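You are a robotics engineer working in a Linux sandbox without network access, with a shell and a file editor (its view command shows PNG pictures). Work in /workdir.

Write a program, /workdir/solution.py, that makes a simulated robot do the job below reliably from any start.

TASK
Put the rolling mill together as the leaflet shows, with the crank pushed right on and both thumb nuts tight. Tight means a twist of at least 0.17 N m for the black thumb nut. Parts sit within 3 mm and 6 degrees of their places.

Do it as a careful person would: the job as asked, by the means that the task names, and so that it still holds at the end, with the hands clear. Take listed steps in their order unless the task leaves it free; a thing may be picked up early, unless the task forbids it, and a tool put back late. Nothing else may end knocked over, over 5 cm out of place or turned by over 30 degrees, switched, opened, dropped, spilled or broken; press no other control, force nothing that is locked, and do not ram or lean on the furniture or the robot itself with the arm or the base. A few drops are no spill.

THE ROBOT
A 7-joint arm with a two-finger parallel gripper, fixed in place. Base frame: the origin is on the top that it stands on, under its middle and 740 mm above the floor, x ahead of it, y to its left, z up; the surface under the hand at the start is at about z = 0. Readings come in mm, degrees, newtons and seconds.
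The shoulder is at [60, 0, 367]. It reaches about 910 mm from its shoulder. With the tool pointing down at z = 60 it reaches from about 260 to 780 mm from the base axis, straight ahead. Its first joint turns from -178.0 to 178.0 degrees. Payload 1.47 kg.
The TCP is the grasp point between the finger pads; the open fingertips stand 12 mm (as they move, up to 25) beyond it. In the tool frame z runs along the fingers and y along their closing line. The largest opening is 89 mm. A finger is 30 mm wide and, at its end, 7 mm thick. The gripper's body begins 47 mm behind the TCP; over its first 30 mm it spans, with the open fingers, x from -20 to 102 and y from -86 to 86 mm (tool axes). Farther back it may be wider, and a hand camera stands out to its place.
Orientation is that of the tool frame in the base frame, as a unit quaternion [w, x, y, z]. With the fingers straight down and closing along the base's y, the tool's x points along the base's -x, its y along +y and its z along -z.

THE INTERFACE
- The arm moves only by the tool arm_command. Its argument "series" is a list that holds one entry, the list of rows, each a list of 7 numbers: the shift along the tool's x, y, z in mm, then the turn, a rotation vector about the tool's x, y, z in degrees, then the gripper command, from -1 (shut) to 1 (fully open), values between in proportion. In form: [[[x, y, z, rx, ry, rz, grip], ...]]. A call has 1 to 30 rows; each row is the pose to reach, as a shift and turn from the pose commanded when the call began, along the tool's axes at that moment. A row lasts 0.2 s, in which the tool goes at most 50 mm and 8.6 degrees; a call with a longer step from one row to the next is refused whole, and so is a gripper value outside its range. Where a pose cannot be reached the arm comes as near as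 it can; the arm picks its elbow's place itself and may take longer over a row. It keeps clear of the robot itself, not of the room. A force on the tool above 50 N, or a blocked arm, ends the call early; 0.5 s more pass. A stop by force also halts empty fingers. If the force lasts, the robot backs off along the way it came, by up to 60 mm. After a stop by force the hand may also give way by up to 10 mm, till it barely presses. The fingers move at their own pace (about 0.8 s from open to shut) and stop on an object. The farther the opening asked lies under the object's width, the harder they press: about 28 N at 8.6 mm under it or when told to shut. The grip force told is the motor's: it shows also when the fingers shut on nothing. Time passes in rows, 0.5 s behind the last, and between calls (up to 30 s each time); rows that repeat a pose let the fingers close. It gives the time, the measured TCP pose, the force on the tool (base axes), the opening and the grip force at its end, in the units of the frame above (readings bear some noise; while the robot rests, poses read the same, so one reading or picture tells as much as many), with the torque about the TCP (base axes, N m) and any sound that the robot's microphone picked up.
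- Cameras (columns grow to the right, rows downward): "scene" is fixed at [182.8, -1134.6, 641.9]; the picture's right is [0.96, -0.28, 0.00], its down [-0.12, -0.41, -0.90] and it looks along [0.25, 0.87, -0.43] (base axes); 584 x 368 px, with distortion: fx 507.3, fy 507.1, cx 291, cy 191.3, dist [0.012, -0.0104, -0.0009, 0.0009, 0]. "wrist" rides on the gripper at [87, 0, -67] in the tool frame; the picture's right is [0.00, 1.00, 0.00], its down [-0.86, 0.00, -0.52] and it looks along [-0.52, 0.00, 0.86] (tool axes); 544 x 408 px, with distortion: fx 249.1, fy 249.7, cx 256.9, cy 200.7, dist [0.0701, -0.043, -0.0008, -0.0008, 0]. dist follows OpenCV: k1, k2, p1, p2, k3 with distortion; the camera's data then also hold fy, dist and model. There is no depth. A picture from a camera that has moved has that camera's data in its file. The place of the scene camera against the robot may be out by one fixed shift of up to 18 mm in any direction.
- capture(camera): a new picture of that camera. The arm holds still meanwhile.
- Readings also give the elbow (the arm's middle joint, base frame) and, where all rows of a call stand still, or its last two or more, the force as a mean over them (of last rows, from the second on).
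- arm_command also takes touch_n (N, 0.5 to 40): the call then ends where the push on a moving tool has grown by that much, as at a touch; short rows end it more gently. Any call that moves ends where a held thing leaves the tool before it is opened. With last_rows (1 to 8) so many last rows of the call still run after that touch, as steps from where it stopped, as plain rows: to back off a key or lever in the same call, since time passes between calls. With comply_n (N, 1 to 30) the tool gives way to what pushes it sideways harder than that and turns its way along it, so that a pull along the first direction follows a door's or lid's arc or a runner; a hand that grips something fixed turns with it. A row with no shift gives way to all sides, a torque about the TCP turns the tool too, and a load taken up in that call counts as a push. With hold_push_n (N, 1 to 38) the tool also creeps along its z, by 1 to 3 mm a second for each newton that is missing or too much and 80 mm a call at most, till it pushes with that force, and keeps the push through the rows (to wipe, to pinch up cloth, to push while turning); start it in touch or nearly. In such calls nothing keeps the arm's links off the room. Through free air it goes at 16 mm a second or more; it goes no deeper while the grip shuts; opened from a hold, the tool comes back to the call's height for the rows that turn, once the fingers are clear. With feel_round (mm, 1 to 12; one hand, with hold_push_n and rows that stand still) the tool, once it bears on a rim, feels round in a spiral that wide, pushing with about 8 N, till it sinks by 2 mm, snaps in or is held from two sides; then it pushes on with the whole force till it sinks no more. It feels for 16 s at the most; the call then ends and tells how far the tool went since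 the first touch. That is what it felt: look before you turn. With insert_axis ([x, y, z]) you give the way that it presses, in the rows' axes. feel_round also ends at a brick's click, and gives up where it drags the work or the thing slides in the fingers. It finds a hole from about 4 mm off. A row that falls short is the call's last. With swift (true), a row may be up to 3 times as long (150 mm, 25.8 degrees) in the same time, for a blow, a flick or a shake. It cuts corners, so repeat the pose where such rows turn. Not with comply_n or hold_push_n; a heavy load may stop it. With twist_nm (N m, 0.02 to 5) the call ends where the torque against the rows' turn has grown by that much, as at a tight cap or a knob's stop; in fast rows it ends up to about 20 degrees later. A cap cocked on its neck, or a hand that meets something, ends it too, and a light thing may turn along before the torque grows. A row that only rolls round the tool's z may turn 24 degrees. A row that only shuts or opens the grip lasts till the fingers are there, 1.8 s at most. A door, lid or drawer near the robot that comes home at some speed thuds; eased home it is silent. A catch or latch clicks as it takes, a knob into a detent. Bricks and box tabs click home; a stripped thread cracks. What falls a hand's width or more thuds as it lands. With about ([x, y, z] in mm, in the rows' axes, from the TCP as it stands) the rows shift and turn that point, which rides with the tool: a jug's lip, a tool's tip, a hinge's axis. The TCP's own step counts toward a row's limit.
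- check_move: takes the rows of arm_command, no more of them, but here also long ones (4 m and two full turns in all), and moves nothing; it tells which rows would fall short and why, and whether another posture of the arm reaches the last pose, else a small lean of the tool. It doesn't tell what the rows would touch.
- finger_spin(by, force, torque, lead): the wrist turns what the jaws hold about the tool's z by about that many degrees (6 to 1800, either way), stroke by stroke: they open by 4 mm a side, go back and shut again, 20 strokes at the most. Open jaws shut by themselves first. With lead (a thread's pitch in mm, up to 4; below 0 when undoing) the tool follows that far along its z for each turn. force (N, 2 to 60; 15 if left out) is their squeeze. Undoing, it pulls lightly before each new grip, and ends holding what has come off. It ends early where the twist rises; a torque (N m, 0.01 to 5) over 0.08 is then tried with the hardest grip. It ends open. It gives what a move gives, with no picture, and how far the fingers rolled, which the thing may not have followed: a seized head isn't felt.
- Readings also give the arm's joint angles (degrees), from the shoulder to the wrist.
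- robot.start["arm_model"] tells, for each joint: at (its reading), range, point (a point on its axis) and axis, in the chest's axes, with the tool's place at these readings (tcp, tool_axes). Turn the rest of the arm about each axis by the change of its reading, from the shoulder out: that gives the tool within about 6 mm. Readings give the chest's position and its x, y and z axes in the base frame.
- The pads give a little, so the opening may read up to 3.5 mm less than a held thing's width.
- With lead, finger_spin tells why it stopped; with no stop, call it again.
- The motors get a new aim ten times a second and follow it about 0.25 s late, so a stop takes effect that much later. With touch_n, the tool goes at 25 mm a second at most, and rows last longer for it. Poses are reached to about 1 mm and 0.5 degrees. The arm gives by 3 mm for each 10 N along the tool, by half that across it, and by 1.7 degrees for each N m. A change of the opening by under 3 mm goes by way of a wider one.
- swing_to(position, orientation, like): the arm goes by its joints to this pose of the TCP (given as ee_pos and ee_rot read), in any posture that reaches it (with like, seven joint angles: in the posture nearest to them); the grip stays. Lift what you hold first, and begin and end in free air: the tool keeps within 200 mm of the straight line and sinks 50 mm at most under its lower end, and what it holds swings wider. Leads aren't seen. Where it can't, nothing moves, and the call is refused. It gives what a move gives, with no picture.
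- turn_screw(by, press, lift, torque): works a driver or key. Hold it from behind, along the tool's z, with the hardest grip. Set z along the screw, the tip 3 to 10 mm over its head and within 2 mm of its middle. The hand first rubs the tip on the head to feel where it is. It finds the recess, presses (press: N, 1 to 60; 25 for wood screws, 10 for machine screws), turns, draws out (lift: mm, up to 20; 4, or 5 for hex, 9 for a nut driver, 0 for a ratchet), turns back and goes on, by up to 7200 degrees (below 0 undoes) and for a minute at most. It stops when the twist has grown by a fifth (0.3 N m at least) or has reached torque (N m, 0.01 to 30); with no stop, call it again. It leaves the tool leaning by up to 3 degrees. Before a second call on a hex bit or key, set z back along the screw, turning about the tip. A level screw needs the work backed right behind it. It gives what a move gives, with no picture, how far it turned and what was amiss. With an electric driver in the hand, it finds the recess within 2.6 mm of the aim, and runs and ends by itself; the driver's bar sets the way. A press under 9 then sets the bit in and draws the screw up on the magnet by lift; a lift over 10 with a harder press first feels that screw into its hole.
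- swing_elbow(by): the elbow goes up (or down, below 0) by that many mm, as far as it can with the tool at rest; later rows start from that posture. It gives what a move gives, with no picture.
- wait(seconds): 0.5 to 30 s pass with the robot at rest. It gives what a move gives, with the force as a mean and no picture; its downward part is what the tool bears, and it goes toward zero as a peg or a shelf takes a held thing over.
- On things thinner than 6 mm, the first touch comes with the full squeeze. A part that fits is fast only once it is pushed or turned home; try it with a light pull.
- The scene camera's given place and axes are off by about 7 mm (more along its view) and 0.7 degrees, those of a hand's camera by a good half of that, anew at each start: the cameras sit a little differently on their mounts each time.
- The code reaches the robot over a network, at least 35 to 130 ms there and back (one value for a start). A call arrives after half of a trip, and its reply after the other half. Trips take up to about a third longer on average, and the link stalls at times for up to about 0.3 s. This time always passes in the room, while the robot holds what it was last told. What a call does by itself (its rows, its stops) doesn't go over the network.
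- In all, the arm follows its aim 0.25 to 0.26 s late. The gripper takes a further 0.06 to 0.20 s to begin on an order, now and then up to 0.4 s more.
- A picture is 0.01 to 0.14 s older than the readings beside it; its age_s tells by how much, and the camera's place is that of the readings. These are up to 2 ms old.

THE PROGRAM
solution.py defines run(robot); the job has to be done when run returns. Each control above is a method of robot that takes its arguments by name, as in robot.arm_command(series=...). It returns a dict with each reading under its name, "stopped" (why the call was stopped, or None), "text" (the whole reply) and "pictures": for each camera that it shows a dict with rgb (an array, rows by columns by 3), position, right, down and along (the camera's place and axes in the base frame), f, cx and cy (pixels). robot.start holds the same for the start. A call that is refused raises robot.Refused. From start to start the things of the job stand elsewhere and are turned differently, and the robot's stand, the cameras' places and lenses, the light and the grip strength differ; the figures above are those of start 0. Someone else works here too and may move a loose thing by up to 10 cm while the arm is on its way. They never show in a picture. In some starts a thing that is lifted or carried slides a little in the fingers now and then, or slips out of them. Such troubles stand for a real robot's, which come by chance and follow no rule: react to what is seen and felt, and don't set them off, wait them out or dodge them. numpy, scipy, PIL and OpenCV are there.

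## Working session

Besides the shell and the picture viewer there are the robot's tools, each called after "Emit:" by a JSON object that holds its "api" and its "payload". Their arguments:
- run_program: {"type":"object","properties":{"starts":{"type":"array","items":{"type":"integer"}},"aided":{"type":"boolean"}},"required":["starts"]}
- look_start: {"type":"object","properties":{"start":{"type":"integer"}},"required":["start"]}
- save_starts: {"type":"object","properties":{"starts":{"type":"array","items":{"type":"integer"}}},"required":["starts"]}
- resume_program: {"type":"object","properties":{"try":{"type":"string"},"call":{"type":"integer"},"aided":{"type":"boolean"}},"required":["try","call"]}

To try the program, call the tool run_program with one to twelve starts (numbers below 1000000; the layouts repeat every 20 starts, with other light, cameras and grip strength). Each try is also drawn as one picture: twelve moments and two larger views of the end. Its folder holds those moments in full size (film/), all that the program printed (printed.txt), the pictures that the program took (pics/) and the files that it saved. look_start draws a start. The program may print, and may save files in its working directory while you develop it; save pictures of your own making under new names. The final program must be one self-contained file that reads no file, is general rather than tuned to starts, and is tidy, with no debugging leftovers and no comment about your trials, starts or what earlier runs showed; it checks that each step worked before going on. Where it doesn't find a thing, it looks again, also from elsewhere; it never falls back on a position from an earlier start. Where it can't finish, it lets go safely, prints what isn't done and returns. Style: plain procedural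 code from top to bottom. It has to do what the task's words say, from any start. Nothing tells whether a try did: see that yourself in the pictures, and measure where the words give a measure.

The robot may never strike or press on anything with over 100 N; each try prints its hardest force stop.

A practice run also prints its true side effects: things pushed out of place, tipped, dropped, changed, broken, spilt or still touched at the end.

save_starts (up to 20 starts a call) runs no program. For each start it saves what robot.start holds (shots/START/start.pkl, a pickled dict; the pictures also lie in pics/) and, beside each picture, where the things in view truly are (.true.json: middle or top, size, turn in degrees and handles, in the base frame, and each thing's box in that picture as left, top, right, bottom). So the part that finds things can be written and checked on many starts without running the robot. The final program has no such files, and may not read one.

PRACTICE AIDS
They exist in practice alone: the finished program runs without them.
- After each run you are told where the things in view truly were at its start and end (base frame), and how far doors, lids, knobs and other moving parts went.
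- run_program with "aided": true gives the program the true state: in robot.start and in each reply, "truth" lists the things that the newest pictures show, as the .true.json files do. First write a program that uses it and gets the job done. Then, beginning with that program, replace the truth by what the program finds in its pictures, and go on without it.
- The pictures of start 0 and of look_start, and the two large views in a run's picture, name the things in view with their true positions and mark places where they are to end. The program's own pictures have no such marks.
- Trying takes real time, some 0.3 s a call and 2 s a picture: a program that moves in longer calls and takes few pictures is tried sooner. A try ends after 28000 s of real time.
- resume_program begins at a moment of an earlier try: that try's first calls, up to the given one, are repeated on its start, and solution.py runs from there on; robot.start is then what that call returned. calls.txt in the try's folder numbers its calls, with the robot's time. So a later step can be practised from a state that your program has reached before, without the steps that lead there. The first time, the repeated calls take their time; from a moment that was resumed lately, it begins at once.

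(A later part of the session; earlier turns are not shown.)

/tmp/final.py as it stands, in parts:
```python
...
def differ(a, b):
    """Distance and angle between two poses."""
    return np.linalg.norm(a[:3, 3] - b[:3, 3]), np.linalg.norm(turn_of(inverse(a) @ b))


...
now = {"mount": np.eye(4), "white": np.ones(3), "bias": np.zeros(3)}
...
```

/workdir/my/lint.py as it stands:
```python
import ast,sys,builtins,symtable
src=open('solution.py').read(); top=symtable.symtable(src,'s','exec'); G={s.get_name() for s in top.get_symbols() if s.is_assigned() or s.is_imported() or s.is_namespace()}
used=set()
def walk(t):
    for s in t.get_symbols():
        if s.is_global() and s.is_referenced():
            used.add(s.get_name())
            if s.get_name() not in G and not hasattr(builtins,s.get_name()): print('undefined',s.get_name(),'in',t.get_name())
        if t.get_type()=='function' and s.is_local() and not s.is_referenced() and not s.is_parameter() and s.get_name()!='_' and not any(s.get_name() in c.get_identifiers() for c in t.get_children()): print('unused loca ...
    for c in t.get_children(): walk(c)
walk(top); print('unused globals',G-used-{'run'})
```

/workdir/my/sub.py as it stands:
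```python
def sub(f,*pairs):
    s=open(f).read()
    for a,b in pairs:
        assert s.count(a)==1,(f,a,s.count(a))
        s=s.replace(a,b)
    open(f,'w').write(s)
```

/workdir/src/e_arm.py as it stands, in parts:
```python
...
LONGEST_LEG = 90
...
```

```bash
cd /workdir; for d in runs/048_*; do echo "== $d carries $(grep -c ' carry \[' $d/log.txt) fallback $(grep -c 'carry None' $d/log.txt)"; grep -n "!!\|SWUNG\|REFUSED\|LATE\|SHORT\|DRIFT\|SLID\|TURNED\|TRAY\|look 6\|look 4\|leads\|feel:" $d/log.txt | cut -c1-190; done
```

```text
== runs/048_start208 carries 17 fallback 0
20:  SWUNG [-35.  -3.   3. 166.   0.  16.  14.] [-22.  -3.  -2. 167.  -1.  16.  26.] [-31.  -4.   8. 167.   1.  16.  25.] None
52:  leads bearing [(0.44, [317.0, -202.0, 25.0], 93), (0.4, [617.0, 102.0, 24.0], 91), (0.15, [103.0, 101.0, 12.0], 0), (0.12, [87.0, -115.0, 28.0], 0)]
60:  SWUNG [-34.  -6.   5. 169.  31.  22.  51.] [-17.  -1.  -0. 163.  30.  22.  54.] [-28.  -2.  10. 163.  30.  22.  53.] None
134:LATE [4.5 0.3] [ 9. 58. -1. 66.  0. 56. 47.] [ 8. 58. -0. 66. -1. 56. 48.]
205:LATE [4.3 0.2] [  8.  62.   7.  65.  30.  38. 106.] [ 10.  61.   4.  66.  33.  38. 105.]
222:  SWUNG [ -5.  -5.  -4. 155.  39.  29. -39.] [-20.  -1.   3. 157.  46.  27. -57.] [ -8.  -1.  -9. 158.  46.  27. -56.] None
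== runs/048_start210 carries 19 fallback 0
122:  feel: None [ 0.4 -0.4 -1.5] [-0.1 -0.4  7.4] 0
135:  feel: stopped in row 2: it sank and bears again, or is held from two sides; the commanded pose is now the measured one [ 1.   0.2 -0.9] [ 1.3 -1.9  7.8] 0
154:  TURNED 0.72 11
155:!! nut: it has turned in the fingers
== runs/048_start212 carries 16 fallback 1
20:  SWUNG [ 36.  -2.   9. 165.  -0.  17.  -6.] [ 51.   1.   2. 162.  -0.  18.  14.] [ 39.   1.  14. 162.  -0.  17.  14.] None
73:  SWUNG [ 28.  -5.  10. 167.  14.  27. -65.] [ 42.  -2.   4. 163.  12.  26. -54.] [ 31.  -2.  15. 163.  13.  26. -55.] None
86:  SWUNG [ 28.   0.   7. 165.   0.  15. -13.] [ 43.   2.   0. 162.  -1.  15.   7.] [ 32.   2.  11. 162.  -2.  16.   7.] None
99:  SWUNG [ 22.   0.   8. 168.  -1.  12. -14.] [ 39.   1.   1. 166.  -0.  12.   4.] [ 28.   1.  13. 166.   0.  13.   4.] None
100:  SWUNG [ 53.  -2.  10. 146.   1.  36.  51.] [ 65.   5.   0. 132.  -0.  44.  63.] [ 54.   4.  11. 132.  -1.  44.  64.] None
101:  grip 0.65 drop 1 [0.6  0.65 0.53 0.46 0.37 0.33 0.27 0.25 0.26 0.25 0.21] SLID
109:  SWUNG [ 66.  15.   2. 117.  -1.  48.  74.] [-13.  -2.  -0. 145.  -1.  47.  -3.] [ -3.  -2. -10. 145.  -2.  47.  -2.] None
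174:  SWUNG [ 76.   2. -18. 130.   2.  49.  34.] [ 59.   2.   0. 128.  -0.  50. -70.] [ 71.   1. -12. 129.   0.  50. -70.] None
== runs/048_start214 carries 17 fallback 2
1:  SWUNG [ 64.  10.   0. 122.  -0.  48.  -0.] [ 70.   2.   0. 132.   0.  46. -84.] [ 60.   2.  10. 132.  -0.  46. -84.] None
7:  SWUNG [ 51.   3.  13. 142.  -1.  35. -96.] [ 72.   1.   0. 121.   0.  58. -79.] [ 55.   2.  18. 120.  -1.  58. -79.] None
8:  DRIFT [ 72.   1.   0. 121.   0.  58. -79.] [ 55.   2.  18. 120.  -1.  58. -79.]
19:  grip 0.69 drop 4 [0.41 0.45 0.44 0.53 0.69 0.66 0.46 0.41 0.41 0.39 0.36] SLID
77:  grip 0.76 drop 2 [0.48 0.6  0.76 0.59 0.52 0.49 0.46 0.42 0.4  0.36 0.35] SLID
113:!! pressure block: it slipped in the fingers or out of them
116:  look 6 pressure block [391. 302.  25.] [('', 0.87, [396.0, 313.0, 6.0], 0), ('', 0.38, [397.0, 307.0, 21.0], 89), ('', 0.29, [360.0, 133.0, 26.0], 94)]
124:  grip 0.74 drop 1 [0.63 0.74 0.68 0.52 0.45 0.44 0.41 0.37 0.34 0.36 0.34] SLID
204:!! gear: it slipped in the fingers or out of them
206:  look 6 gear [367. 575.  25.] [('', 0.68, [365.0, 569.0, 21.0], 1)]
== runs/048_start216 carries 18 fallback 0
1:  SWUNG [ 80. -19.  -1. 137.  -1.  62.  90.] [ -4.   2.   0. 116.   0.  62.   0.] [  8.   2. -13. 116.   1.  62.  -0.] None
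127:  grip 0.75 drop 1 [0.69 0.75 0.68 0.51 0.45 0.43 0.43 0.42 0.4  0.41 0.42] SLID
137:LATE [4.1 0.1] [ 15.  29.   2. 115.  -2.  36. -87.] [ 16.  29.   0. 116.   0.  36. -88.]
142:  SWUNG [  9.   4.  -8. 136.   0.  40.   7.] [ -3.   2.   0. 140.  -0.  38.  30.] [  8.   2. -10. 140.   0.  38.  30.] None
216:LATE [4.8 0.1] [ -7.  60.   2.  60.  16.  54. 104.] [ -7.  60.   2.  62.  17.  53. 104.]
217:LATE [4.7 0.5] [ 30.  65. -14.  71. -61.  56. 125.] [ 25.  64.  -7.  71. -67.  59. 127.]
== runs/048_start222 carries 15 fallback 2
8:  SWUNG [-12.   2.   9. 152.  -0.  26.  30.] [  3.  -3.   1. 144.   0.  39.  40.] [ -9.  -3.  12. 144.   1.  39.  40.] None
53:  SWUNG [  7.   2.  -3. 128.   1.  49.  46.] [-40.   1.  -0. 130.  -0.  50. -46.] [-17.   1. -24. 130.   1.  50. -47.] None
54:  DRIFT [-41.  17.   0. 135.   1.  28. -47.] [-20.  18. -20. 134.  13.  30. -56.]
95:  SWUNG [-52.  -1.  11. 169.  -1.  11.  28.] [-34.   0.   2. 168.  -1.  12.  35.] [-47.   0.  16. 168.  -2.  12.  36.] None
96:  SWUNG [-10.   5.   9. 161.  -4.  14.  58.] [  3.  -3.   2. 154.  -0.  29.  58.] [ -7.  -3.  13. 154.   1.  29.  57.] None
== runs/048_start223 carries 19 fallback 0
16:LATE [4.5 0.2] [-46.  26.  -2. 123.   2.  30.  11.] [-48.  26.  -0. 122.  -0.  31.  13.]
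41:LATE [5.6 0.2] [-48.  14.  -2. 140.  -1.  24.  14.] [-49.  14.  -0. 140.  -2.  25.  15.]
46:  SWUNG [-31.   0.   9. 162.  -0.  17.  28.] [-13.   1.  -0. 161.   0.  18.  33.] [-26.   1.  13. 161.  -1.  18.  34.] None
54:  leads bearing [(0.29, [540.0, -88.0, 18.0], 71), (0.24, [117.0, 230.0, 50.0], 0), (0.21, [33.0, 226.0, 28.0], 0), (0.17, [249.0, 634.0, 12.0], 0)]
55:LATE [4.1 0.2] [-12.  21.  -1. 119.   1.  40.  56.] [-14.  21.  -0. 119.  -0.  39.  56.]
67:!! bearing: it doesn't lie as it seemed to
70:  leads bearing [(0.46, [449.0, -160.0, 25.0], 74), (0.41, [460.0, -146.0, 32.0], 173), (0.26, [33.0, 226.0, 28.0], 0), (0.26, [109.0, 222.0, 28.0], 0)]
71:LATE [5.1 0.1] [-21.  16.  -1. 140.   1.  24. 119.] [-23.  15.  -0. 140.  -0.  25. 119.]
76:  look 6 bearing [ 449. -160.   25.] [('pres', 0.76, [478.0, -266.0, 12.0], 18), ('', 0.75, [301.0, -256.0, 24.0], 1), ('guar', 0.72, [452.0, -150.0, 62.0], 0)]
246:LATE [4.4 0.3] [28. 52.  4. 84.  7. 22.  8.] [30. 52.  2. 84. 10. 22.  7.]
260:  grip 0.71 drop 4 [0.58 0.63 0.68 0.71 0.71 0.71 0.7  0.69 0.65 0.61 0.59] SLID
== runs/048_start225 carries 24 fallback 3
2:  REFUSED [ -2.  32.  -2. 109. -19.  96. 164.] [-71. -37.  -0. 152.  -0.  66.  60.] it found no way there; nothing moved
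3:  SWUNG [ -2.  32.  -2. 109. -19.  96. 164.] [-71. -37.  -0. 152.  -0.  66.  60.] [-38. -43. -28. 151. -20.  69.  78.] None
4:  DRIFT [-71. -37.  -0. 152.  -0.  66.  60.] [-38. -43. -28. 151. -20.  69.  78.]
11:  SWUNG [-26.  -6.   6. 170.   2.  16. -22.] [-13.  -1.   0. 165.  -0.  17.  -7.] [-24.  -1.  11. 165.   1.  16.  -7.] None
12:!! bearing: it slipped in the fingers or out of them
15:  look 6 bearing [405. -72.  25.] [('pres', 0.78, [382.0, -239.0, 9.0], 13), ('guar', 0.77, [261.0, 52.0, 14.0], 90), ('', 0.76, [447.0, -162.0, 20.0], 20)]
55:  grip 0.45 drop 2 [0.32 0.39 0.45 0.39 0.4  0.33 0.33 0.37 0.29 0.27 0.23] SLID
56:  TURNED 0.60 4
57:!! long roller: it has turned in the fingers
83:!! bearing: it slipped in the fingers or out of them
86:  look 6 bearing [ 430. -116.   25.] [('guar', 0.82, [261.0, 52.0, 14.0], 90), ('pres', 0.75, [382.0, -238.0, 10.0], 10), ('pres', 0.73, [325.0, -198.0, 14.0], 3)]
92:  DRIFT [ 54.  23. -52. 170.  11. -25. 168.] [ 41.  19. -34. 169.  31. -27. 151.]
97:  SWUNG [ 18.  12. -32. 150.  11.   6. 113.] [  1.   1. -14. 141.   5.  35.  83.] [ 13.   1. -26. 141.   5.  35.  83.] None
131:  SWUNG [ -4.  10.   1. 129.  -1.  41. -66.] [-36.   0.  -0. 142.  -0.  38. -89.] [-22.   0. -14. 142.   0.  38. -90.] None
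154:  SWUNG [-23.  -1.   6. 166.   1.  14.  46.] [ -5.  -2.  -0. 168.   1.  14.  50.] [-17.  -2.  12. 168.   2.  14.  50.] None
169:  SWUNG [ 14.  -2.  -5. 165.   2.  28.  93.] [ -3.  -1.   1. 165.   3.  28.  95.] [  8.  -1. -10. 165.   2.  28.  96.] None
179:!! guard: it slipped in the fingers or out of them
181:  look 6 guard [ 292. -275.   25.] [('', 0.86, [208.0, -325.0, 13.0], 90)]
211:!! plate: it slipped in the fingers or out of them
214:  look 6 plate [524. -22.  25.] []
217:  look 4 plate [524. -22.  25.] [('', 0.3, [446.0, 25.0, 69.0], 53), ('', 0.25, [476.0, -168.0, 49.0], 33), ('', 0.21, [471.0, -185.0, 44.0], 32)]
218:  leads plate [(0.3, [491.0, -118.0, 28.0], 0)]
226:LATE [4.3 0.3] [ 22.  35.   2. 107.  -5.  78.  -3.] [ 24.  35.  -0. 106.  -4.  78.  -4.]
233:  SWUNG [ 15.  -6.   0. 150.   0.  36.  84.] [-10.   2.   2. 161.  82.  41.  74.] [  6.   2. -14. 161.  82.  42.  74.] None
234:  DRIFT [-10.   2.   2. 161.  82.  41.  74.] [  6.   2. -14. 161.  82.  42.  74.]
237:!! plate: the grasp missed
285:LATE [4.3 0.3] [11. 59. -0. 62.  0. 59.  0.] [11. 58.  0. 63.  1. 58.  0.]
```

```bash
cd /workdir && sed -n '200,250p' runs/048_start225/log.txt | cut -c1-250; echo ======; sed -n '1,2p;48,56p' runs/048_start208/log.txt | cut -c1-250; echo ======; sed -n '1,2p;52,80p' runs/048_start223/log.txt | cut -c1-250; echo =====; sed -n '80,100p' runs/048_start225/log.txt | cut -c1-250
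```

```text
   firm [0.2 0.2] 0.0
  tap 0.0 0.0 6.5
  tap -0.4 0.2 -0.2
  after merit 0.73 True
  sits [ 0.1 -0.1  0.8] 0.5
  sits [-0.  0. -0.] 0.0
 plate aside=False cost 3.1 lean 0 call 447 t=763
  confirm flat=True merit 0.88 moved 0.3 [0.3 0.1] tilt 0
  grasp off [1.6 0.8 0.4] gap 36.0 of 36 force [0.31 0.27 0.66]
  closed 0.74 [-0.1  0.4 -0. ] 0.2
  carry None
!! plate: it slipped in the fingers or out of them
   tray 1.1 0.65
   tray 1.74 0.66
  look 6 plate [524. -22.  25.] []
   tray 1.1 0.65
   tray 1.74 0.66
  look 4 plate [524. -22.  25.] [('', 0.3, [446.0, 25.0, 69.0], 53), ('', 0.25, [476.0, -168.0, 49.0], 33), ('', 0.21, [471.0, -185.0, 44.0], 32)]
  leads plate [(0.3, [491.0, -118.0, 28.0], 0)]
   tray 0.62 0.65
  look 3 plate [ 491. -118.   28.] [('', 0.81, [491.0, -108.0, 44.0], 119)]
 plate aside=True cost 33.9 lean 11 call 488 t=851
  confirm flat=False merit 0.79 moved 0.2 [0.1 0. ] tilt 119
  grasp off [ 0.3  0.3 -0.4] gap 36.0 of 36 force [ 0.17 -0.15  0.19]
  closed 0.56 [ 0.1  0.4 -0. ] 0.0
  carry None
LATE [4.3 0.3] [ 22.  35.   2. 107.  -5.  78.  -3.] [ 24.  35.  -0. 106.  -4.  78.  -4.]
  grip 0.61 drop 0  
  put down short 0.5 True force [ 0.1 -0.5 -3. ] tilt 90
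   tray 0.72 0.67
   tray 0.71 0.67
  look 3 plate [396. 129.  52.] [('', 0.73, [396.0, 130.0, 50.0], 90), ('', 0.3, [413.0, 124.0, 63.0], 89)]
 plate aside=True cost 16.7 lean 41 call 510 t=898
  SWUNG [ 15.  -6.   0. 150.   0.  36.  84.] [-10.   2.   2. 161.  82.  41.  74.] [  6.   2. -14. 161.  82.  42.  74.] None
  DRIFT [-10.   2.   2. 161.  82.  41.  74.] [  6.   2. -14. 161.  82.  42.  74.]
  confirm flat=False merit 0.60 moved 2.1 [0.6 0.2] tilt 90
  grasp off [-0.6  0.3 -0.6] gap 0.1 of 8 force [ 0.41 -0.22  0.04]
!! plate: the grasp missed
   tray 0.72 0.67
   tray 0.71 0.66
  look 3 plate [396. 130.  51.] [('', 0.67, [407.0, 137.0, 51.0], 90)]
 plate aside=True cost 14.2 lean 56 call 523 t=937
  confirm flat=True merit 0.72 moved 0.7 [0.7 0.3] tilt 90
  grasp off [ 0.5  0.2 -1.1] gap 7.8 of 8 force [ 0.52 -0.19  0.02]
  closed 0.72 [-0.4  0.2 -0. ] 0.2
  carry [[427.0, 147.0, 107.0], [420.0, 144.0, 107.0], [413.0, 141.0, 107.0], [406.0, 138.0, 107.0], [399.0, 135.0, 102.0]]
  grip 0.10 drop 0  
  put down short 1.0 True force [-0.4  1.  -3. ] tilt 0
   tray 0.61 0.58
   tray 0.61 0.63
  look 3 plate [396. 128.  13.] [('', 0.85, [396.0, 128.0, 12.0], 0)]
======
frame [394.3 122.8] -154.2 merit 0.77 easel 0.73 mount [2.2 2.  0.3] [ 0.13 -0.02 -0.04] white [1.05 1.   0.96]
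found ease 0.73 roll 0.66 gear 0.67 nut 0.87 plat 0.84 nut 0.83 pres 0.75 bear 0.71 bear 0.71 guar 0.69 long 0.67 bear 0.67 gear 0.66 gear 0.64 groo 0.63 cran 0.61 hand 0.59 pres 0.71?
  insert off [-0.4 -0.3  0.1] True force [ 1.9 -1.2  1.1] gap 24.0
  after merit 0.76 True
  sits [0.6 0.1 0.3] 2.2
  sits [ 0. -0.  0.] 0.0
  leads bearing [(0.44, [317.0, -202.0, 25.0], 93), (0.4, [617.0, 102.0, 24.0], 91), (0.15, [103.0, 101.0, 12.0], 0), (0.12, [87.0, -115.0, 28.0], 0)]
   tray 1.09 0.55
  look 3 bearing [ 317. -202.   25.] [('', 0.81, [318.0, -207.0, 24.0], 1)]
 bearing aside=False cost 1.3 lean 10 call 146 t=239
  confirm flat=True merit 0.82 moved 0.5 [0.5 0.6] tilt 0
======
frame [522.   61.2] 52.5 merit 0.79 easel 0.69 mount [-4.4  0.5 -7.3] [-0.37 -0.25 -0.03] white [1.03 1.   0.94]
found ease 0.69 roll 0.62 gear 0.65 nut 0.84 plat 0.83 nut 0.80 bear 0.79 pres 0.78 guar 0.74 bear 0.73 long 0.70 gear 0.69 bear 0.69 hand 0.68 groo 0.62 cran 0.74? pres 0.71? gear 0.49?
  sits [-0.   0.7 -1.2] 1.7
  sits [ 0. -0. -0.] 0.0
  leads bearing [(0.29, [540.0, -88.0, 18.0], 71), (0.24, [117.0, 230.0, 50.0], 0), (0.21, [33.0, 226.0, 28.0], 0), (0.17, [249.0, 634.0, 12.0], 0)]
LATE [4.1 0.2] [-12.  21.  -1. 119.   1.  40.  56.] [-14.  21.  -0. 119.  -0.  39.  56.]
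   tray 0.86 0.54
  look 3 bearing [540. -88.  18.] [('', 0.37, [502.0, -40.0, 31.0], 171), ('', 0.36, [539.0, -101.0, 20.0], 177), ('', 0.36, [543.0, -85.0, 22.0], 90)]
 guard aside=True cost 0.1 lean 0 call 150 t=238
  confirm flat=True merit 0.78 moved 1.1 [1.1 0.9] tilt 0
  grasp off [ 1.   0.7 -0.6] gap 44.0 of 44 force [-0.06 -0.21  0.16]
  closed 0.68 [ 0.7 -0.  -0. ] 0.2
  carry [[497.0, -139.0, 164.0], [475.0, -145.0, 164.0], [453.0, -151.0, 168.0]]
  grip 0.73 drop 0  
  put down short -0.0 True force [-0.1  0.4 -0.2] tilt 0
 bearing aside=True cost 8.0 lean 40 call 167 t=294
  confirm flat=False merit 0.15 moved 3.1 [2.3 6.8] tilt 89
!! bearing: it doesn't lie as it seemed to
  look 3 bearing [543. -85.  22.] [('guar', 0.59, [428.0, -162.0, 61.0], 1), ('guar', 0.34, [422.0, -167.0, 18.0], 90), ('guar', -0.11, [417.0, -129.0, 30.0], 59)]
   stale [('guard', [452.0, -150.0, 62.0])]
  leads bearing [(0.46, [449.0, -160.0, 25.0], 74), (0.41, [460.0, -146.0, 32.0], 173), (0.26, [33.0, 226.0, 28.0], 0), (0.26, [109.0, 222.0, 28.0], 0)]
LATE [5.1 0.1] [-21.  16.  -1. 140.   1.  24. 119.] [-23.  15.  -0. 140.  -0.  25. 119.]
   tray 0.79 0.57
  look 3 bearing [ 449. -160.   25.] [('guar', 0.76, [452.0, -150.0, 62.0], 0), ('guar', 0.44, [479.0, -128.0, 27.0], 95), ('pres', 0.37, [407.0, -109.0, 54.0], 90)]
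   stale [('pressure block', [478.0, -266.0, 12.0]), ('guard', [452.0, -150.0, 62.0])]
   tray 2.73 0.68
  look 6 bearing [ 449. -160.   25.] [('pres', 0.76, [478.0, -266.0, 12.0], 18), ('', 0.75, [301.0, -256.0, 24.0], 1), ('guar', 0.72, [452.0, -150.0, 62.0], 0)]
   stale [('guard', [452.0, -150.0, 62.0]), ('pressure block', [478.0, -266.0, 12.0])]
   tray 1.0 0.65
  look 3 bearing [ 301. -256.   24.] [('', 0.84, [301.0, -256.0, 23.0], 1), ('', 0.19, [189.0, -208.0, 20.0], 161)]
 bearing aside=False cost 0.5 lean 1 call 213 t=398
=====
  grasp off [0.5 0.2 0.5] gap 23.9 of 24 force [-0.1   0.06  0.04]
  closed 0.48 [-0.2  0.4 -0. ] 0.0
  carry [[430.0, -116.0, 165.0], [443.0, -89.0, 195.0], [457.0, -62.0, 225.0], [506.0, -52.0, 197.0]]
!! bearing: it slipped in the fingers or out of them
   tray 2.27 0.74
   tray 0.61 0.76
  look 6 bearing [ 430. -116.   25.] [('guar', 0.82, [261.0, 52.0, 14.0], 90), ('pres', 0.75, [382.0, -238.0, 10.0], 10), ('pres', 0.73, [325.0, -198.0, 14.0], 3)]
   stale [('bearing', [274.0, -342.0, 20.0]), ('pressure block', [325.0, -198.0, 14.0]), ('guard', [261.0, 52.0, 14.0]), ('pressure block', [382.0, -239.0, 9.0])]
   tray 0.75 0.62
  look 3 bearing [ 429. -131.   19.] [('pres', 0.77, [383.0, -238.0, 11.0], 13), ('', 0.69, [429.0, -131.0, 19.0], 23), ('pres', 0.39, [387.0, -234.0, 25.0], 80)]
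   stale [('pressure block', [382.0, -238.0, 10.0]), ('pressure block', [325.0, -198.0, 14.0])]
 bearing aside=False cost 3.9 lean 30 call 219 t=406
  DRIFT [ 54.  23. -52. 170.  11. -25. 168.] [ 41.  19. -34. 169.  31. -27. 151.]
  confirm flat=False merit 0.70 moved 0.9 [0.2 1. ] tilt 24
  grasp off [0.2 0.  1.7] gap 24.2 of 24 force [-0.32  0.   -0.03]
  closed 0.75 [-0.6  0.4 -0. ] 0.1
  carry [[469.0, -138.0, 135.0], [468.0, -89.0, 195.0], [491.0, -72.0, 225.0], [513.0, -56.0, 199.0]]
  SWUNG [ 18.  12. -32. 150.  11.   6. 113.] [  1.   1. -14. 141.   5.  35.  83.] [ 13.   1. -26. 141.   5.  35.  83.] None
  grip 0.67 drop 0  
  frame merit 0.74 moved [-0.1  0.7] -0.0
   firm [-0.1  0.4] 0.0
```

```bash
cd /workdir && ls && cat my/pieces && wc -l src/* && cat src/e_arm.py
```

```text
__pycache__
my
pics
runs
shots
solution.py
src
start0
src/a_head.py src/b_solid.py src/c_parts.py src/d_sight.py src/d_match.py src/d_find.py src/e_arm.py src/f_look.py src/g_plan.py src/h_work.py src/i_job.py
    63 src/a_head.py
   120 src/b_solid.py
   109 src/c_parts.py
   256 src/d_find.py
   200 src/d_match.py
    78 src/d_sight.py
   318 src/e_arm.py
    55 src/f_look.py
   158 src/g_plan.py
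   263 src/h_work.py
   488 src/i_job.py
  2108 total

# --------------------------------------------------------------------- arm

class Trouble(Exception):
    """A step could not be done as planned."""


awkward = []


def balk(tool, why):
    """Give a move up, and mark the tool's pose as one to shun."""
    awkward.append(tool)
    raise Trouble(why)


def shunned(tools):
    """A cost for tool poses like those that have given trouble; the second time rules them out."""
    times = np.zeros(tools.shape[:-2])
    for tool in awkward:
        near = np.linalg.norm(tools[..., :3, 3] - tool[:3, 3], axis=-1) < STAND_OFF + 25
        times += near & (np.sum(tools[..., :3, :3] * tool[:3, :3], (-2, -1)) > 2.85)
    return np.where(times < 2, 4 * times, np.inf)


def reading(reply):
    """Keep what a reply tells about the arm."""
    w, x, y, z = reply["ee_rot"]
    tool = shift(*reply["ee_pos"] - now["bias"])
    tool[:3, :3] = Rotation.from_quat([x, y, z, w]).as_matrix()
    now.update(tool=tool, gap=reply["finger_gap"], joints=np.array(reply["joint angles"], float),
               force=np.array(reply.get("mean force", reply["ft_force"]), float), stopped=reply["stopped"])
    now["thuds"] += "thud" in reply["text"]
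    return reply


def arm_poses(joints):
    """For rows of joint angles: the tool's poses, and each joint's point and axis."""
    arm = now["arm"]
    chain = np.tile(now["chest"], (len(joints), 1, 1))
    points, axes = [], []
    for i, (point, axis) in enumerate(zip(np.array(arm["point"]), unit(arm["axis"]))):
        points.append(chain[:, :3, :3] @ point + chain[:, :3, 3])
        axes.append(chain[:, :3, :3] @ axis)
        link = np.tile(np.eye(4), (len(joints), 1, 1))
        link[:, :3, :3] = Rotation.from_rotvec(np.outer(joints[:, i] - arm["at"][i], axis), degrees=True).as_matrix()
        link[:, :3, 3] = point - link[:, :3, :3] @ point
        chain = chain @ link
    tool = shift(*arm["tcp"])
    tool[:3, :3] = np.transpose(arm["tool_axes"])
    return chain @ tool, np.stack(points, 1), np.stack(axes, 1)


def postures(poses, seed=None):
    """Joint angles for tool poses, with the elbow up, and whether each is reached with room to spare."""
    poses = np.asarray(poses)
    low, high = np.transpose(now["arm"]["range"]) + np.array([[8, 5, 110, 29, 60, 25, 7], [-8, -5, -110, -4, -60, -25, -7]])
    if seed is None:
        wrist = poses[:, :3, 3] - 247 * poses[:, :3, 2] - now["shoulder"]
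        bearing = np.degrees(np.arctan2(wrist[:, 1], wrist[:, 0]))
        joints = np.tile([0.0, 15, 0, 110, 0, 55, 0], (len(poses), 1))
        joints[:, 0] = bearing
        facing = np.degrees(np.arctan2(poses[:, 1, 0] + poses[:, 0, 1], poses[:, 0, 0] - poses[:, 1, 1]))
        joints[:, 6] = (bearing - facing + 180) % 360 - 180
    else:
        joints = np.array(np.broadcast_to(seed, (len(poses), 7)))
    for _ in range(24):
        joints = np.clip(joints, low, high)
        tools, points, axes = arm_poses(joints)
        twist = Rotation.from_matrix(poses[:, :3, :3] @ tools[:, :3, :3].transpose(0, 2, 1)).as_rotvec()
        miss = np.c_[poses[:, :3, 3] - tools[:, :3, 3], 250 * twist]
        if np.abs(miss).max() < 0.2:
            break
        rates = np.concatenate([np.cross(axes, tools[:, None, :3, 3] - points), 250 * axes], 2)
        stiffness = np.where((joints <= low) | (joints >= high), 1e3, [1, 1, 8, 1, 1, 1, 1]) * 60.0
        normal = rates @ rates.transpose(0, 2, 1) + stiffness[:, :, None] * np.eye(7)
        step = np.degrees(np.linalg.solve(normal, rates @ miss[:, :, None])[:, :, 0])
        joints = joints + step / np.maximum(1, np.abs(step).max(1, keepdims=True) / 25)
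    return np.clip(joints, low, high), np.abs(miss).max(1) < 1.5


def posture_at(pose):
    return postures([pose])[0][0]


def room(poses, joints, gap, others, held=None, most=25.0):
    """For each tool pose, how far arm, hand and held part stay from the table and other things, up to a limit."""
    poses = np.asarray(poses)
    bodies = [(hand_model(round(gap)), poses)] + ([(MODELS[held["kind"]], poses @ held["grip"])] if held else [])
    least = np.full(len(poses), float(most))
    for model, at in bodies:
        least = np.minimum(least, (at[:, 2, :3] @ model["corners"].T).min(1) + at[:, 2, 3])
        for thing in others:
            least = np.minimum(least, distances(model, at, MODELS[thing["kind"]], thing["pose"], float(most)))
    if joints is None:
        return least
    _, points, axes = arm_poses(joints)
    balls = [(poses[:, :3, 3] - back * poses[:, :3, 2], 48) for back in (200, 247)]
    balls += [(points[:, 4] - back * axes[:, 4], 62) for back in (0, 60, 120, 180, 240, 300)]
    for centres, radius in balls:
        least = np.minimum(least, centres[:, 2] - radius)
        for thing in others:
            if thing["kind"] in ("frame", "easel", "guard", "stand"):
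                least = np.minimum(least, -inside(thing, centres) - radius)
    return least


def between(a, b, pace=46.0, turning=8.0):
    """Poses on the straight way from a to b, a row apart."""
    step = inverse(a) @ b
    n = max(1, int(np.ceil(max(np.linalg.norm(step[:3, 3]) / pace, np.linalg.norm(turn_of(step)) / turning))))
    return [a @ part_of(step, k / n) for k in range(1, n + 1)]


def arrived(reply, aim):
    """Keep track of the arm after a move toward an aim. True if the move was not cut short."""
    reading(reply)
    slipped = now["held"] and abs(now["gap"] - now["held"]["gap"]) > 4
    whole = not (now["stopped"] or slipped or "out of reach" in reply["text"])
    now["aim"] = aim @ part_of(inverse(aim) @ now["tool"], 0.3) if whole and aim is not None else now["tool"]
    if slipped:
        raise Trouble("it slipped in the fingers or out of them")
    return whole


def follow(poses, opening=None, **options):
    """Send the tool through poses, one a row. True if it got to the last one."""
    if opening is not None:
        now["opening"] = opening
    grip = float(np.clip(2 * now["opening"] / FULL_OPENING - 1, -1, 1))
    while poses:
        steps = [inverse(now["aim"]) @ pose for pose in poses[:30]]
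        steps = list(itertools.takewhile(lambda step: np.linalg.norm(turn_of(step)) < 150, steps))
        rows = [[*map(float, step[:3, 3]), *map(float, turn_of(step)), grip] for step in steps]
        aim, poses = poses[len(steps) - 1], poses[len(steps):]
        if not arrived(now["robot"].arm_command(series=[rows], **options), None if "hold_push_n" in options else aim):
            return False
    return True


def through(poses, pace=46.0):
    """Send the tool from one pose straight to the next."""
    return follow([row for a, b in zip([now["aim"], *poses], poses) for row in between(a, b, pace)])


def straight(goal, opening=None, pace=46.0, **options):
    return follow(between(now["aim"], goal, pace), opening, **options)


def azimuth_of(point):
    return np.degrees(np.arctan2(*(point[:2] - now["shoulder"][:2])[::-1]))


def upright_tool(azimuth, radius, height, twist):
    """The tool pointing down; with no twist its camera is on the side away from the robot."""
    return shift(*now["shoulder"][:2], height) @ turn(Z * azimuth) @ shift(radius) @ turn(Z * twist) @ turn(X * 180)


def raised(pose, joints, height):
    """A pose and its posture with the tool lifted to a height, straightened on the way and kept from the ends of its reach."""
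    place, along, lift = pose[:3, 3], pose[:3, 2], height - pose[2, 3]
    if lift < 12:
        return pose, joints
    pose = shift(*place) @ turn(unit(np.cross(along, -Z)) * np.clip(lift / 4 - 10, 0, angle_between(along, -Z))) @ shift(*-place) @ pose
    out = (place - 247 * pose[:3, 2] - now["shoulder"]) * (1, 1, 0)
    move = unit(out) * np.clip(np.clip(np.linalg.norm(out), 290, 620) - np.linalg.norm(out), -lift * 0.8, lift / 2) + lift * Z
    joints = postures([shift(*move) @ pose], joints)[0]
    return arm_poses(joints)[0][0], joints[0]


def joint_way(first, last, pitch=2):
    return np.linspace(first, last, int(np.abs(last - first).max() / pitch) + 2)


def depth_within(fixtures, points):
    """How far points lie within the outline round some things, seen from above."""
    hull = ConvexHull(np.vstack([carry(t["pose"], MODELS[t["kind"]]["corners"]) for t in fixtures])[:, :2]).equations
    return -(points[..., :2] @ hull[:, :2].T + hull[:, 2]).max(-1)


def spare_room(poses, joints, gap, ends, tight):
    """How much more room than it should have the arm has at poses on a way. A way may be as tight as its two ends only near them."""
    wide = 20 + (MODELS[now["held"]["kind"]]["radius"] / 3 if now["held"] else 0)
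    rooms = room(poses, joints, gap, things, now["held"], wide + 1)
    needs = np.minimum(wide, (tight + 0.2 * np.linalg.norm(poses[:, None, :2, 3] - ends[:, :2, 3], axis=2)).min(1))
    return np.where(rooms >= min(*tight, 4), rooms - needs, -np.inf)


def lowest_way(goal, joints, gap):
    """The lowest free way to a pose: where its swing begins and where it ends, each with its posture."""
    start, first, ways = now["aim"], now["joints"], []
    ends = np.array([start, goal])
    tight = room(ends, np.array([first, joints]), gap, things, now["held"], 20) - 1.5
    for height in [0] * int(np.linalg.norm((goal - start)[:2, 3]) < 130) + [130] * bool(now["held"]) + [190, 250, 320, 380, 440]:
        up, over = raised(start, first, height), raised(goal, joints, height)
        rise, across, fall = between(start, up[0], 22, 4), joint_way(up[1], over[1]), between(over[0], goal, 22, 4)
        poses = np.vstack([rise, arm_poses(across)[0], fall])
        way = np.vstack([np.linspace(first, up[1], len(rise)), across, np.linspace(over[1], joints, len(fall))])
        sag = ends[:, 2, 3].min() - poses[:, 2, 3].min()
        ways.append((min(spare_room(poses, way, gap, ends, tight).min(), 4 - sag / 4), up, over))
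        if ways[-1][0] >= 0:
            break
    spare, up, over = max(ways, key=lambda way: way[0])
    if np.isinf(spare):
        balk(goal, "no free way")
    return up, over


def peril(places):
    """How likely a part is to be lost if it falls from places: the more so from high up and near the table's edge."""
    heights = places[..., 2]
    return np.exp(-(depth_within(fixed_things(), places) + 50) / (0.4 * heights + 15)) + heights / 2500


LONGEST_LEG = 90


def safest_carry(goal, joints):
    """Poses and postures, a short swing apart, by which the held part gets to a pose at the least peril; or None."""
    def free(angles, slack):
        return spare_room(arm_poses(angles)[0], angles, now["gap"], ends, tight) >= -slack

    def totals_to(places):
        last = np.array([way[-1][0][:3, 3] for way in ways])
        lengths = np.linalg.norm(places[:, None] - last, axis=2)
        return np.where(lengths < LONGEST_LEG, costs + lengths * peril((places[:, None] + last) / 2), np.inf)

    ends, first = np.array([now["aim"], goal]), now["joints"]
    tight = room(ends, np.array([first, joints]), now["gap"], things, now["held"], 20) - 1.5
    start, end = ends[:, :3, 3]
    legs = int(max(np.linalg.norm(end - start) / 60, np.abs(joints - first).max() / 50)) + 2
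    sidesteps = np.array([aside * unit(np.cross(Z, end - start)) + up * Z for aside in range(-200, 201, 40) for up in range(5, 250, 30)])
    costs, ways = np.zeros(1), [[(now["aim"], first)]]
    for leg in range(1, legs):
        seed = first + (joints - first) * leg / legs
        places = np.r_[(start + (end - start) * leg / legs)[:2], min(start[2], end[2])] + sidesteps
        places = places[np.isfinite(totals_to(places).min(1)) & (np.linalg.norm(places - end, axis=1) < LONGEST_LEG * (legs - leg))]
        if not len(places):
            return None
        poses, totals = np.repeat(arm_poses(seed[None])[0], len(places), 0), totals_to(places)
        poses[:, :3, 3] = places
        angles, good = postures(poses, seed)
        ways = [ways[k] + [stop] for k, stop in zip(totals.argmin(1), zip(poses, angles))]
        before = np.array([way[-2][1] for way in ways])
        for share, slack in ((1, 0), (0.33, 4), (0.67, 4)):
            good[good] = free((before + share * (angles - before))[good], slack)
            if not good.any():
                return None
        costs, ways = totals.min(1)[good], list(itertools.compress(ways, good))
    for k in np.argsort(totals_to(end[None])[0])[:8]:
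        way = ways[k] + [(goal, joints)]
        if free(np.vstack([joint_way(a[1], b[1], 1.5) for a, b in itertools.pairwise(way)]), 7).all():
            return way[1:]


def swing(goal, joints):
    """Go to a pose by the joints, in legs so short that each stays near a straight line. True if nothing stopped the arm."""
    for legs in range(int(np.abs(joints - now["joints"]).max() / 150) + 1, 8):
        way = np.linspace(now["joints"], joints, 8 * legs + 1)
        poses = arm_poses(way)[0]
        places = poses[:, :3, 3]
        off = places[:-1] - np.vstack([np.linspace(a, b, 8, endpoint=False) for a, b in zip(places[::8], places[8::8])])
        if np.linalg.norm(off, axis=1).max() < 150 and off[:, 2].min() > -35:
            break
    for leg, posture in zip(np.reshape([*poses[1:-1], goal], (-1, 8, 4, 4)), way[8::8]):
        pose = leg[-1]
        x, y, z, w = Rotation.from_matrix(pose[:3, :3]).as_quat()
        was = now["joints"]  #dev
        try:
            reply = now["robot"].swing_to(position=(pose[:3, 3] + now["bias"]).tolist(), orientation=[w, x, y, z], like=posture.tolist())
            there = arrived(reply, pose)
        except now["robot"].Refused:
            log("  REFUSED", now["joints"].round(), posture.round(), sys.exc_info()[1])  #dev
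            there = through(leg)
        finally:  #dev
            if np.abs(now["joints"] - posture).max() > 10: log("  SWUNG", was.round(), posture.round(), now["joints"].round(), now["stopped"])  #dev
        if not there:
            return False
    return True


def go_over(goal, joints, opening):
    """Go to a pose straight up, across by the joints, and straight down. True if nothing stopped the arm."""
    for _ in range(3):
        up, over = lowest_way(goal, joints, now["gap"] if now["held"] else opening)
        risen = up[0] is now["aim"] and opening == now["opening"] or straight(up[0], opening)
        if not risen and (now["stopped"] or not swing(*up)):
            return False
        if np.abs(up[1] - now["joints"]).max() < 10:
            break
    return swing(*over) and (over[0] is goal or straight(goal) or not now["stopped"])


def travel(goal, joints, opening=None):
    """Take the tool to a pose and the arm to a posture. A held part goes gently, so that it isn't flung away if it slips."""
    stops = now["held"] and safest_carry(goal, joints)
    log("  carry", stops and [pose[:3, 3].round().tolist() for pose, _ in stops]) if now["held"] else 0  #dev
    if not (all(swing(*stop) for stop in stops) if stops else go_over(goal, joints, now["opening"] if opening is None else opening)):
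        balk(goal, f"stopped on the way: {now['stopped']}")
    if differ(now["tool"], goal)[0] > 4:
        log("LATE", np.round(differ(now["tool"], goal), 1), now["joints"].round(), joints.round())  #dev
        swing(goal, joints)
    if differ(now["tool"], goal)[0] > 6:
        log("SHORT", np.round(differ(now["tool"], goal), 1), now["joints"].round(), joints.round())  #dev
        now["aim"] = now["tool"]
        balk(goal, "the arm falls short")
    if np.abs(now["joints"] - joints).max() > 15: log("  DRIFT", joints.round(), now["joints"].round())  #dev


def begin(robot):
    """Note the arm's build and where it stands."""
    chest = shift(*robot.start["chest position"])
    chest[:3, :3] = np.transpose(robot.start["chest axes"])
    arm = robot.start["arm_model"]
    now.update(robot=robot, arm=arm, chest=chest, shoulder=carry(chest, arm["point"][0]), opening=FULL_OPENING, held=None, retreat=[], thuds=0,
               mishaps=(Trouble, robot.Refused, ValueError))
    reading(robot.start)
    now["aim"] = now["tool"]
```

```bash
cd /workdir && export OMP_NUM_THREADS=1 OPENBLAS_NUM_THREADS=1 && cp -r src my/src_v048 && python3 - <<'E'
exec(open('my/sub.py').read())
sub('src/e_arm.py',
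('''    for legs in range(int(np.abs(joints - now["joints"]).max() / 150) + 1, 8):
''','''    carried = differ(now["aim"], goal)[0] if now["held"] else 0
    fewest = int(max(np.abs(joints - now["joints"]).max() / 150, carried / (LONGEST_LEG + 10))) + 1
    for legs in range(fewest, fewest + 6):
'''))
E
cat my/mocktravel.py | head -50; python3 my/final.py solution.py; python3 my/lint.py | grep -v "unused local"; grep -n "#dev\|log(\|note(" solution.py; wc -l solution.py
```

```text
exec(open('my/dev.py').read())
C=pickle.load(open('my/cases_1.pkl','rb'))[::8]
class R:
    class Refused(Exception): pass
    def rep(s):
        x,y,z,w=Rotation.from_matrix(s.T[:3,:3]).as_quat(); s.n+=1
        return {'stopped':None,'text':'','ee_pos':s.T[:3,3],'ee_rot':[w,x,y,z],'ft_force':[0,0,0],'finger_gap':now['gap'],'joint angles':s.q}
    def swing_to(s,position,orientation,like):
        w,x,y,z=orientation; s.T=shift(*position); s.T[:3,:3]=Rotation.from_quat([x,y,z,w]).as_matrix(); s.q=np.array(like); return s.rep()
    def arm_command(s,series,**o):
        r=series[0][-1]; s.T=s.T@shift(*r[:3])@turn(np.array(r[3:6])); s.q=postures([s.T],s.q)[0][0]; return s.rep()
for c in C:
    r=R(); r.T=c['start']; r.q=c['first']; r.n=0
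    now.update(c['now'],aim=c['start'],tool=c['start'],joints=c['first'],held=c['held'],gap=c['held']['gap'],robot=r,opening=0,thuds=0,bias=np.zeros(3)); things[:]=c['things']
    print(c['held']['kind'],c['start'][:3,3].round()); travel(c['goal'],c['joints']); assert differ(r.T,c['goal'])[0]<1
    now.update(held=None); travel(c['start'],c['first'],now['gap']); assert differ(r.T,c['start'])[0]<1
print(free_spots(c['held'],2))
2046 lines
unused globals set()
409:    key = (*np.round(local / span * 12).tolist(), round(np.log(span) * 4))
2046 solution.py
```

```bash
cd /workdir && export OMP_NUM_THREADS=1 OPENBLAS_NUM_THREADS=1 && cp solution.py my/final_049.py && cp -r src my/src_v049 && cat my/dev.py | head -20 && timeout 300 python3 my/mocktravel.py 2>&1 | tail -20; cmp solution.py my/final_049.py
```

```text
exec(open('my/load.py').read())
for f in('a_head','b_solid','c_parts','d_sight','d_match'): exec(open(f'src/{f}.py').read())
now['shoulder']=np.array([60,0,367.])
def overlay(kind,T,p,sc=3,pad=12,gam=.7,screens=()):
    pts,uv,_,_=outline(MODELS[kind],T,p,400,screens)
    if len(uv)==0: return np.zeros((9,9,3),np.uint8)
    a=np.maximum(uv.min(0)-pad,0).astype(int); b=(uv.max(0)+pad).astype(int)
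    im=p['rgb'][a[1]:b[1],a[0]:b[0],::-1]
    if sc>20: sc=sc/max(im.shape)
    im=cv2.resize(((im/255.)**gam*255).astype(np.uint8),None,fx=sc,fy=sc,interpolation=cv2.INTER_CUBIC)
    for q in (uv-a+.5)*sc-.5: cv2.circle(im,(int(round(q[0])),int(round(q[1]))),1,(0,255,0),-1)
    return im
def calibrated(s):
    now['mount']=np.eye(4)
    P=[make_picture(p,88.8) for p in load(survey_dir(s))]; now['white']=white_of(P)
    tr=[x for x in truth(s) if 'frame' in x['name']][0]
    T=shift(*tr['centre'][:2])@turn(Z*tr['yaw'])@shift(14.6)
    refine('frame',T,best_views(P,np.array(tr['centre']),8),np.array([.1,.1,0,0,0,1.]),(4,3,2.5,1.5,1),calibrate=True)
    return P
def ortho(P,T,xr,yr,z,sc,n=3,grid=20):
      carry [[434.0, -98.0, 178.0], [394.0, -57.0, 178.0], [353.0, -16.0, 238.0], [392.0, 26.0, 298.0], [431.0, 68.0, 298.0], [431.0, 110.0, 298.0], [470.0, 152.0, 266.0]]
bearing [ 405. -130.  104.]
      carry [[394.0, -73.0, 139.0], [417.0, -39.0, 199.0], [440.0, -5.0, 229.0], [463.0, 30.0, 229.0], [519.0, 42.0, 198.0]]
guard [382.  48. 166.]
      carry [[333.0, -21.0, 171.0], [348.0, -42.0, 201.0], [396.0, -40.0, 231.0], [444.0, -38.0, 266.0]]
crank [716. 309. 130.]
      carry [[692.0, 275.0, 195.0], [668.0, 241.0, 195.0], [644.0, 207.0, 195.0], [619.0, 173.0, 195.0], [595.0, 139.0, 195.0], [571.0, 105.0, 225.0]]
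pressure block [673. -36.  89.]
      carry [[661.0, 51.0, 94.0], [626.0, 62.0, 154.0], [590.0, 73.0, 184.0], [555.0, 84.0, 214.0], [508.0, 57.0, 214.0], [461.0, 29.0, 191.0]]
handle [626. 149. 120.]
      carry [[576.0, 161.0, 185.0], [550.0, 141.0, 245.0], [524.0, 121.0, 245.0], [498.0, 102.0, 245.0], [496.0, 50.0, 206.0]]
pressure block [355.  55.  88.]
      carry [[362.0, 108.0, 153.0], [391.0, 126.0, 213.0], [420.0, 145.0, 213.0], [471.0, 130.0, 191.0]]
gear [736. 216. 102.]
      carry [[678.0, 225.0, 107.0], [620.0, 234.0, 107.0], [586.0, 210.0, 107.0], [551.0, 186.0, 167.0], [538.0, 129.0, 227.0], [526.0, 72.0, 197.0], [491.0, 48.0, 188.0]]
bearing [292. -20. 104.]
      carry [[350.0, -22.0, 109.0], [380.0, -52.0, 109.0], [381.0, -110.0, 109.0], [411.0, -139.0, 109.0], [441.0, -169.0, 105.0]]
guard [ 415. -202.  104.]
      carry [[426.0, -195.0, 109.0], [437.0, -188.0, 109.0], [447.0, -182.0, 139.0], [458.0, -175.0, 139.0], [469.0, -168.0, 159.0]]
[array([ 428.9150499 , -239.74117541,    8.        ]), array([ 480.13091052, -187.19885581,    8.        ])]
```

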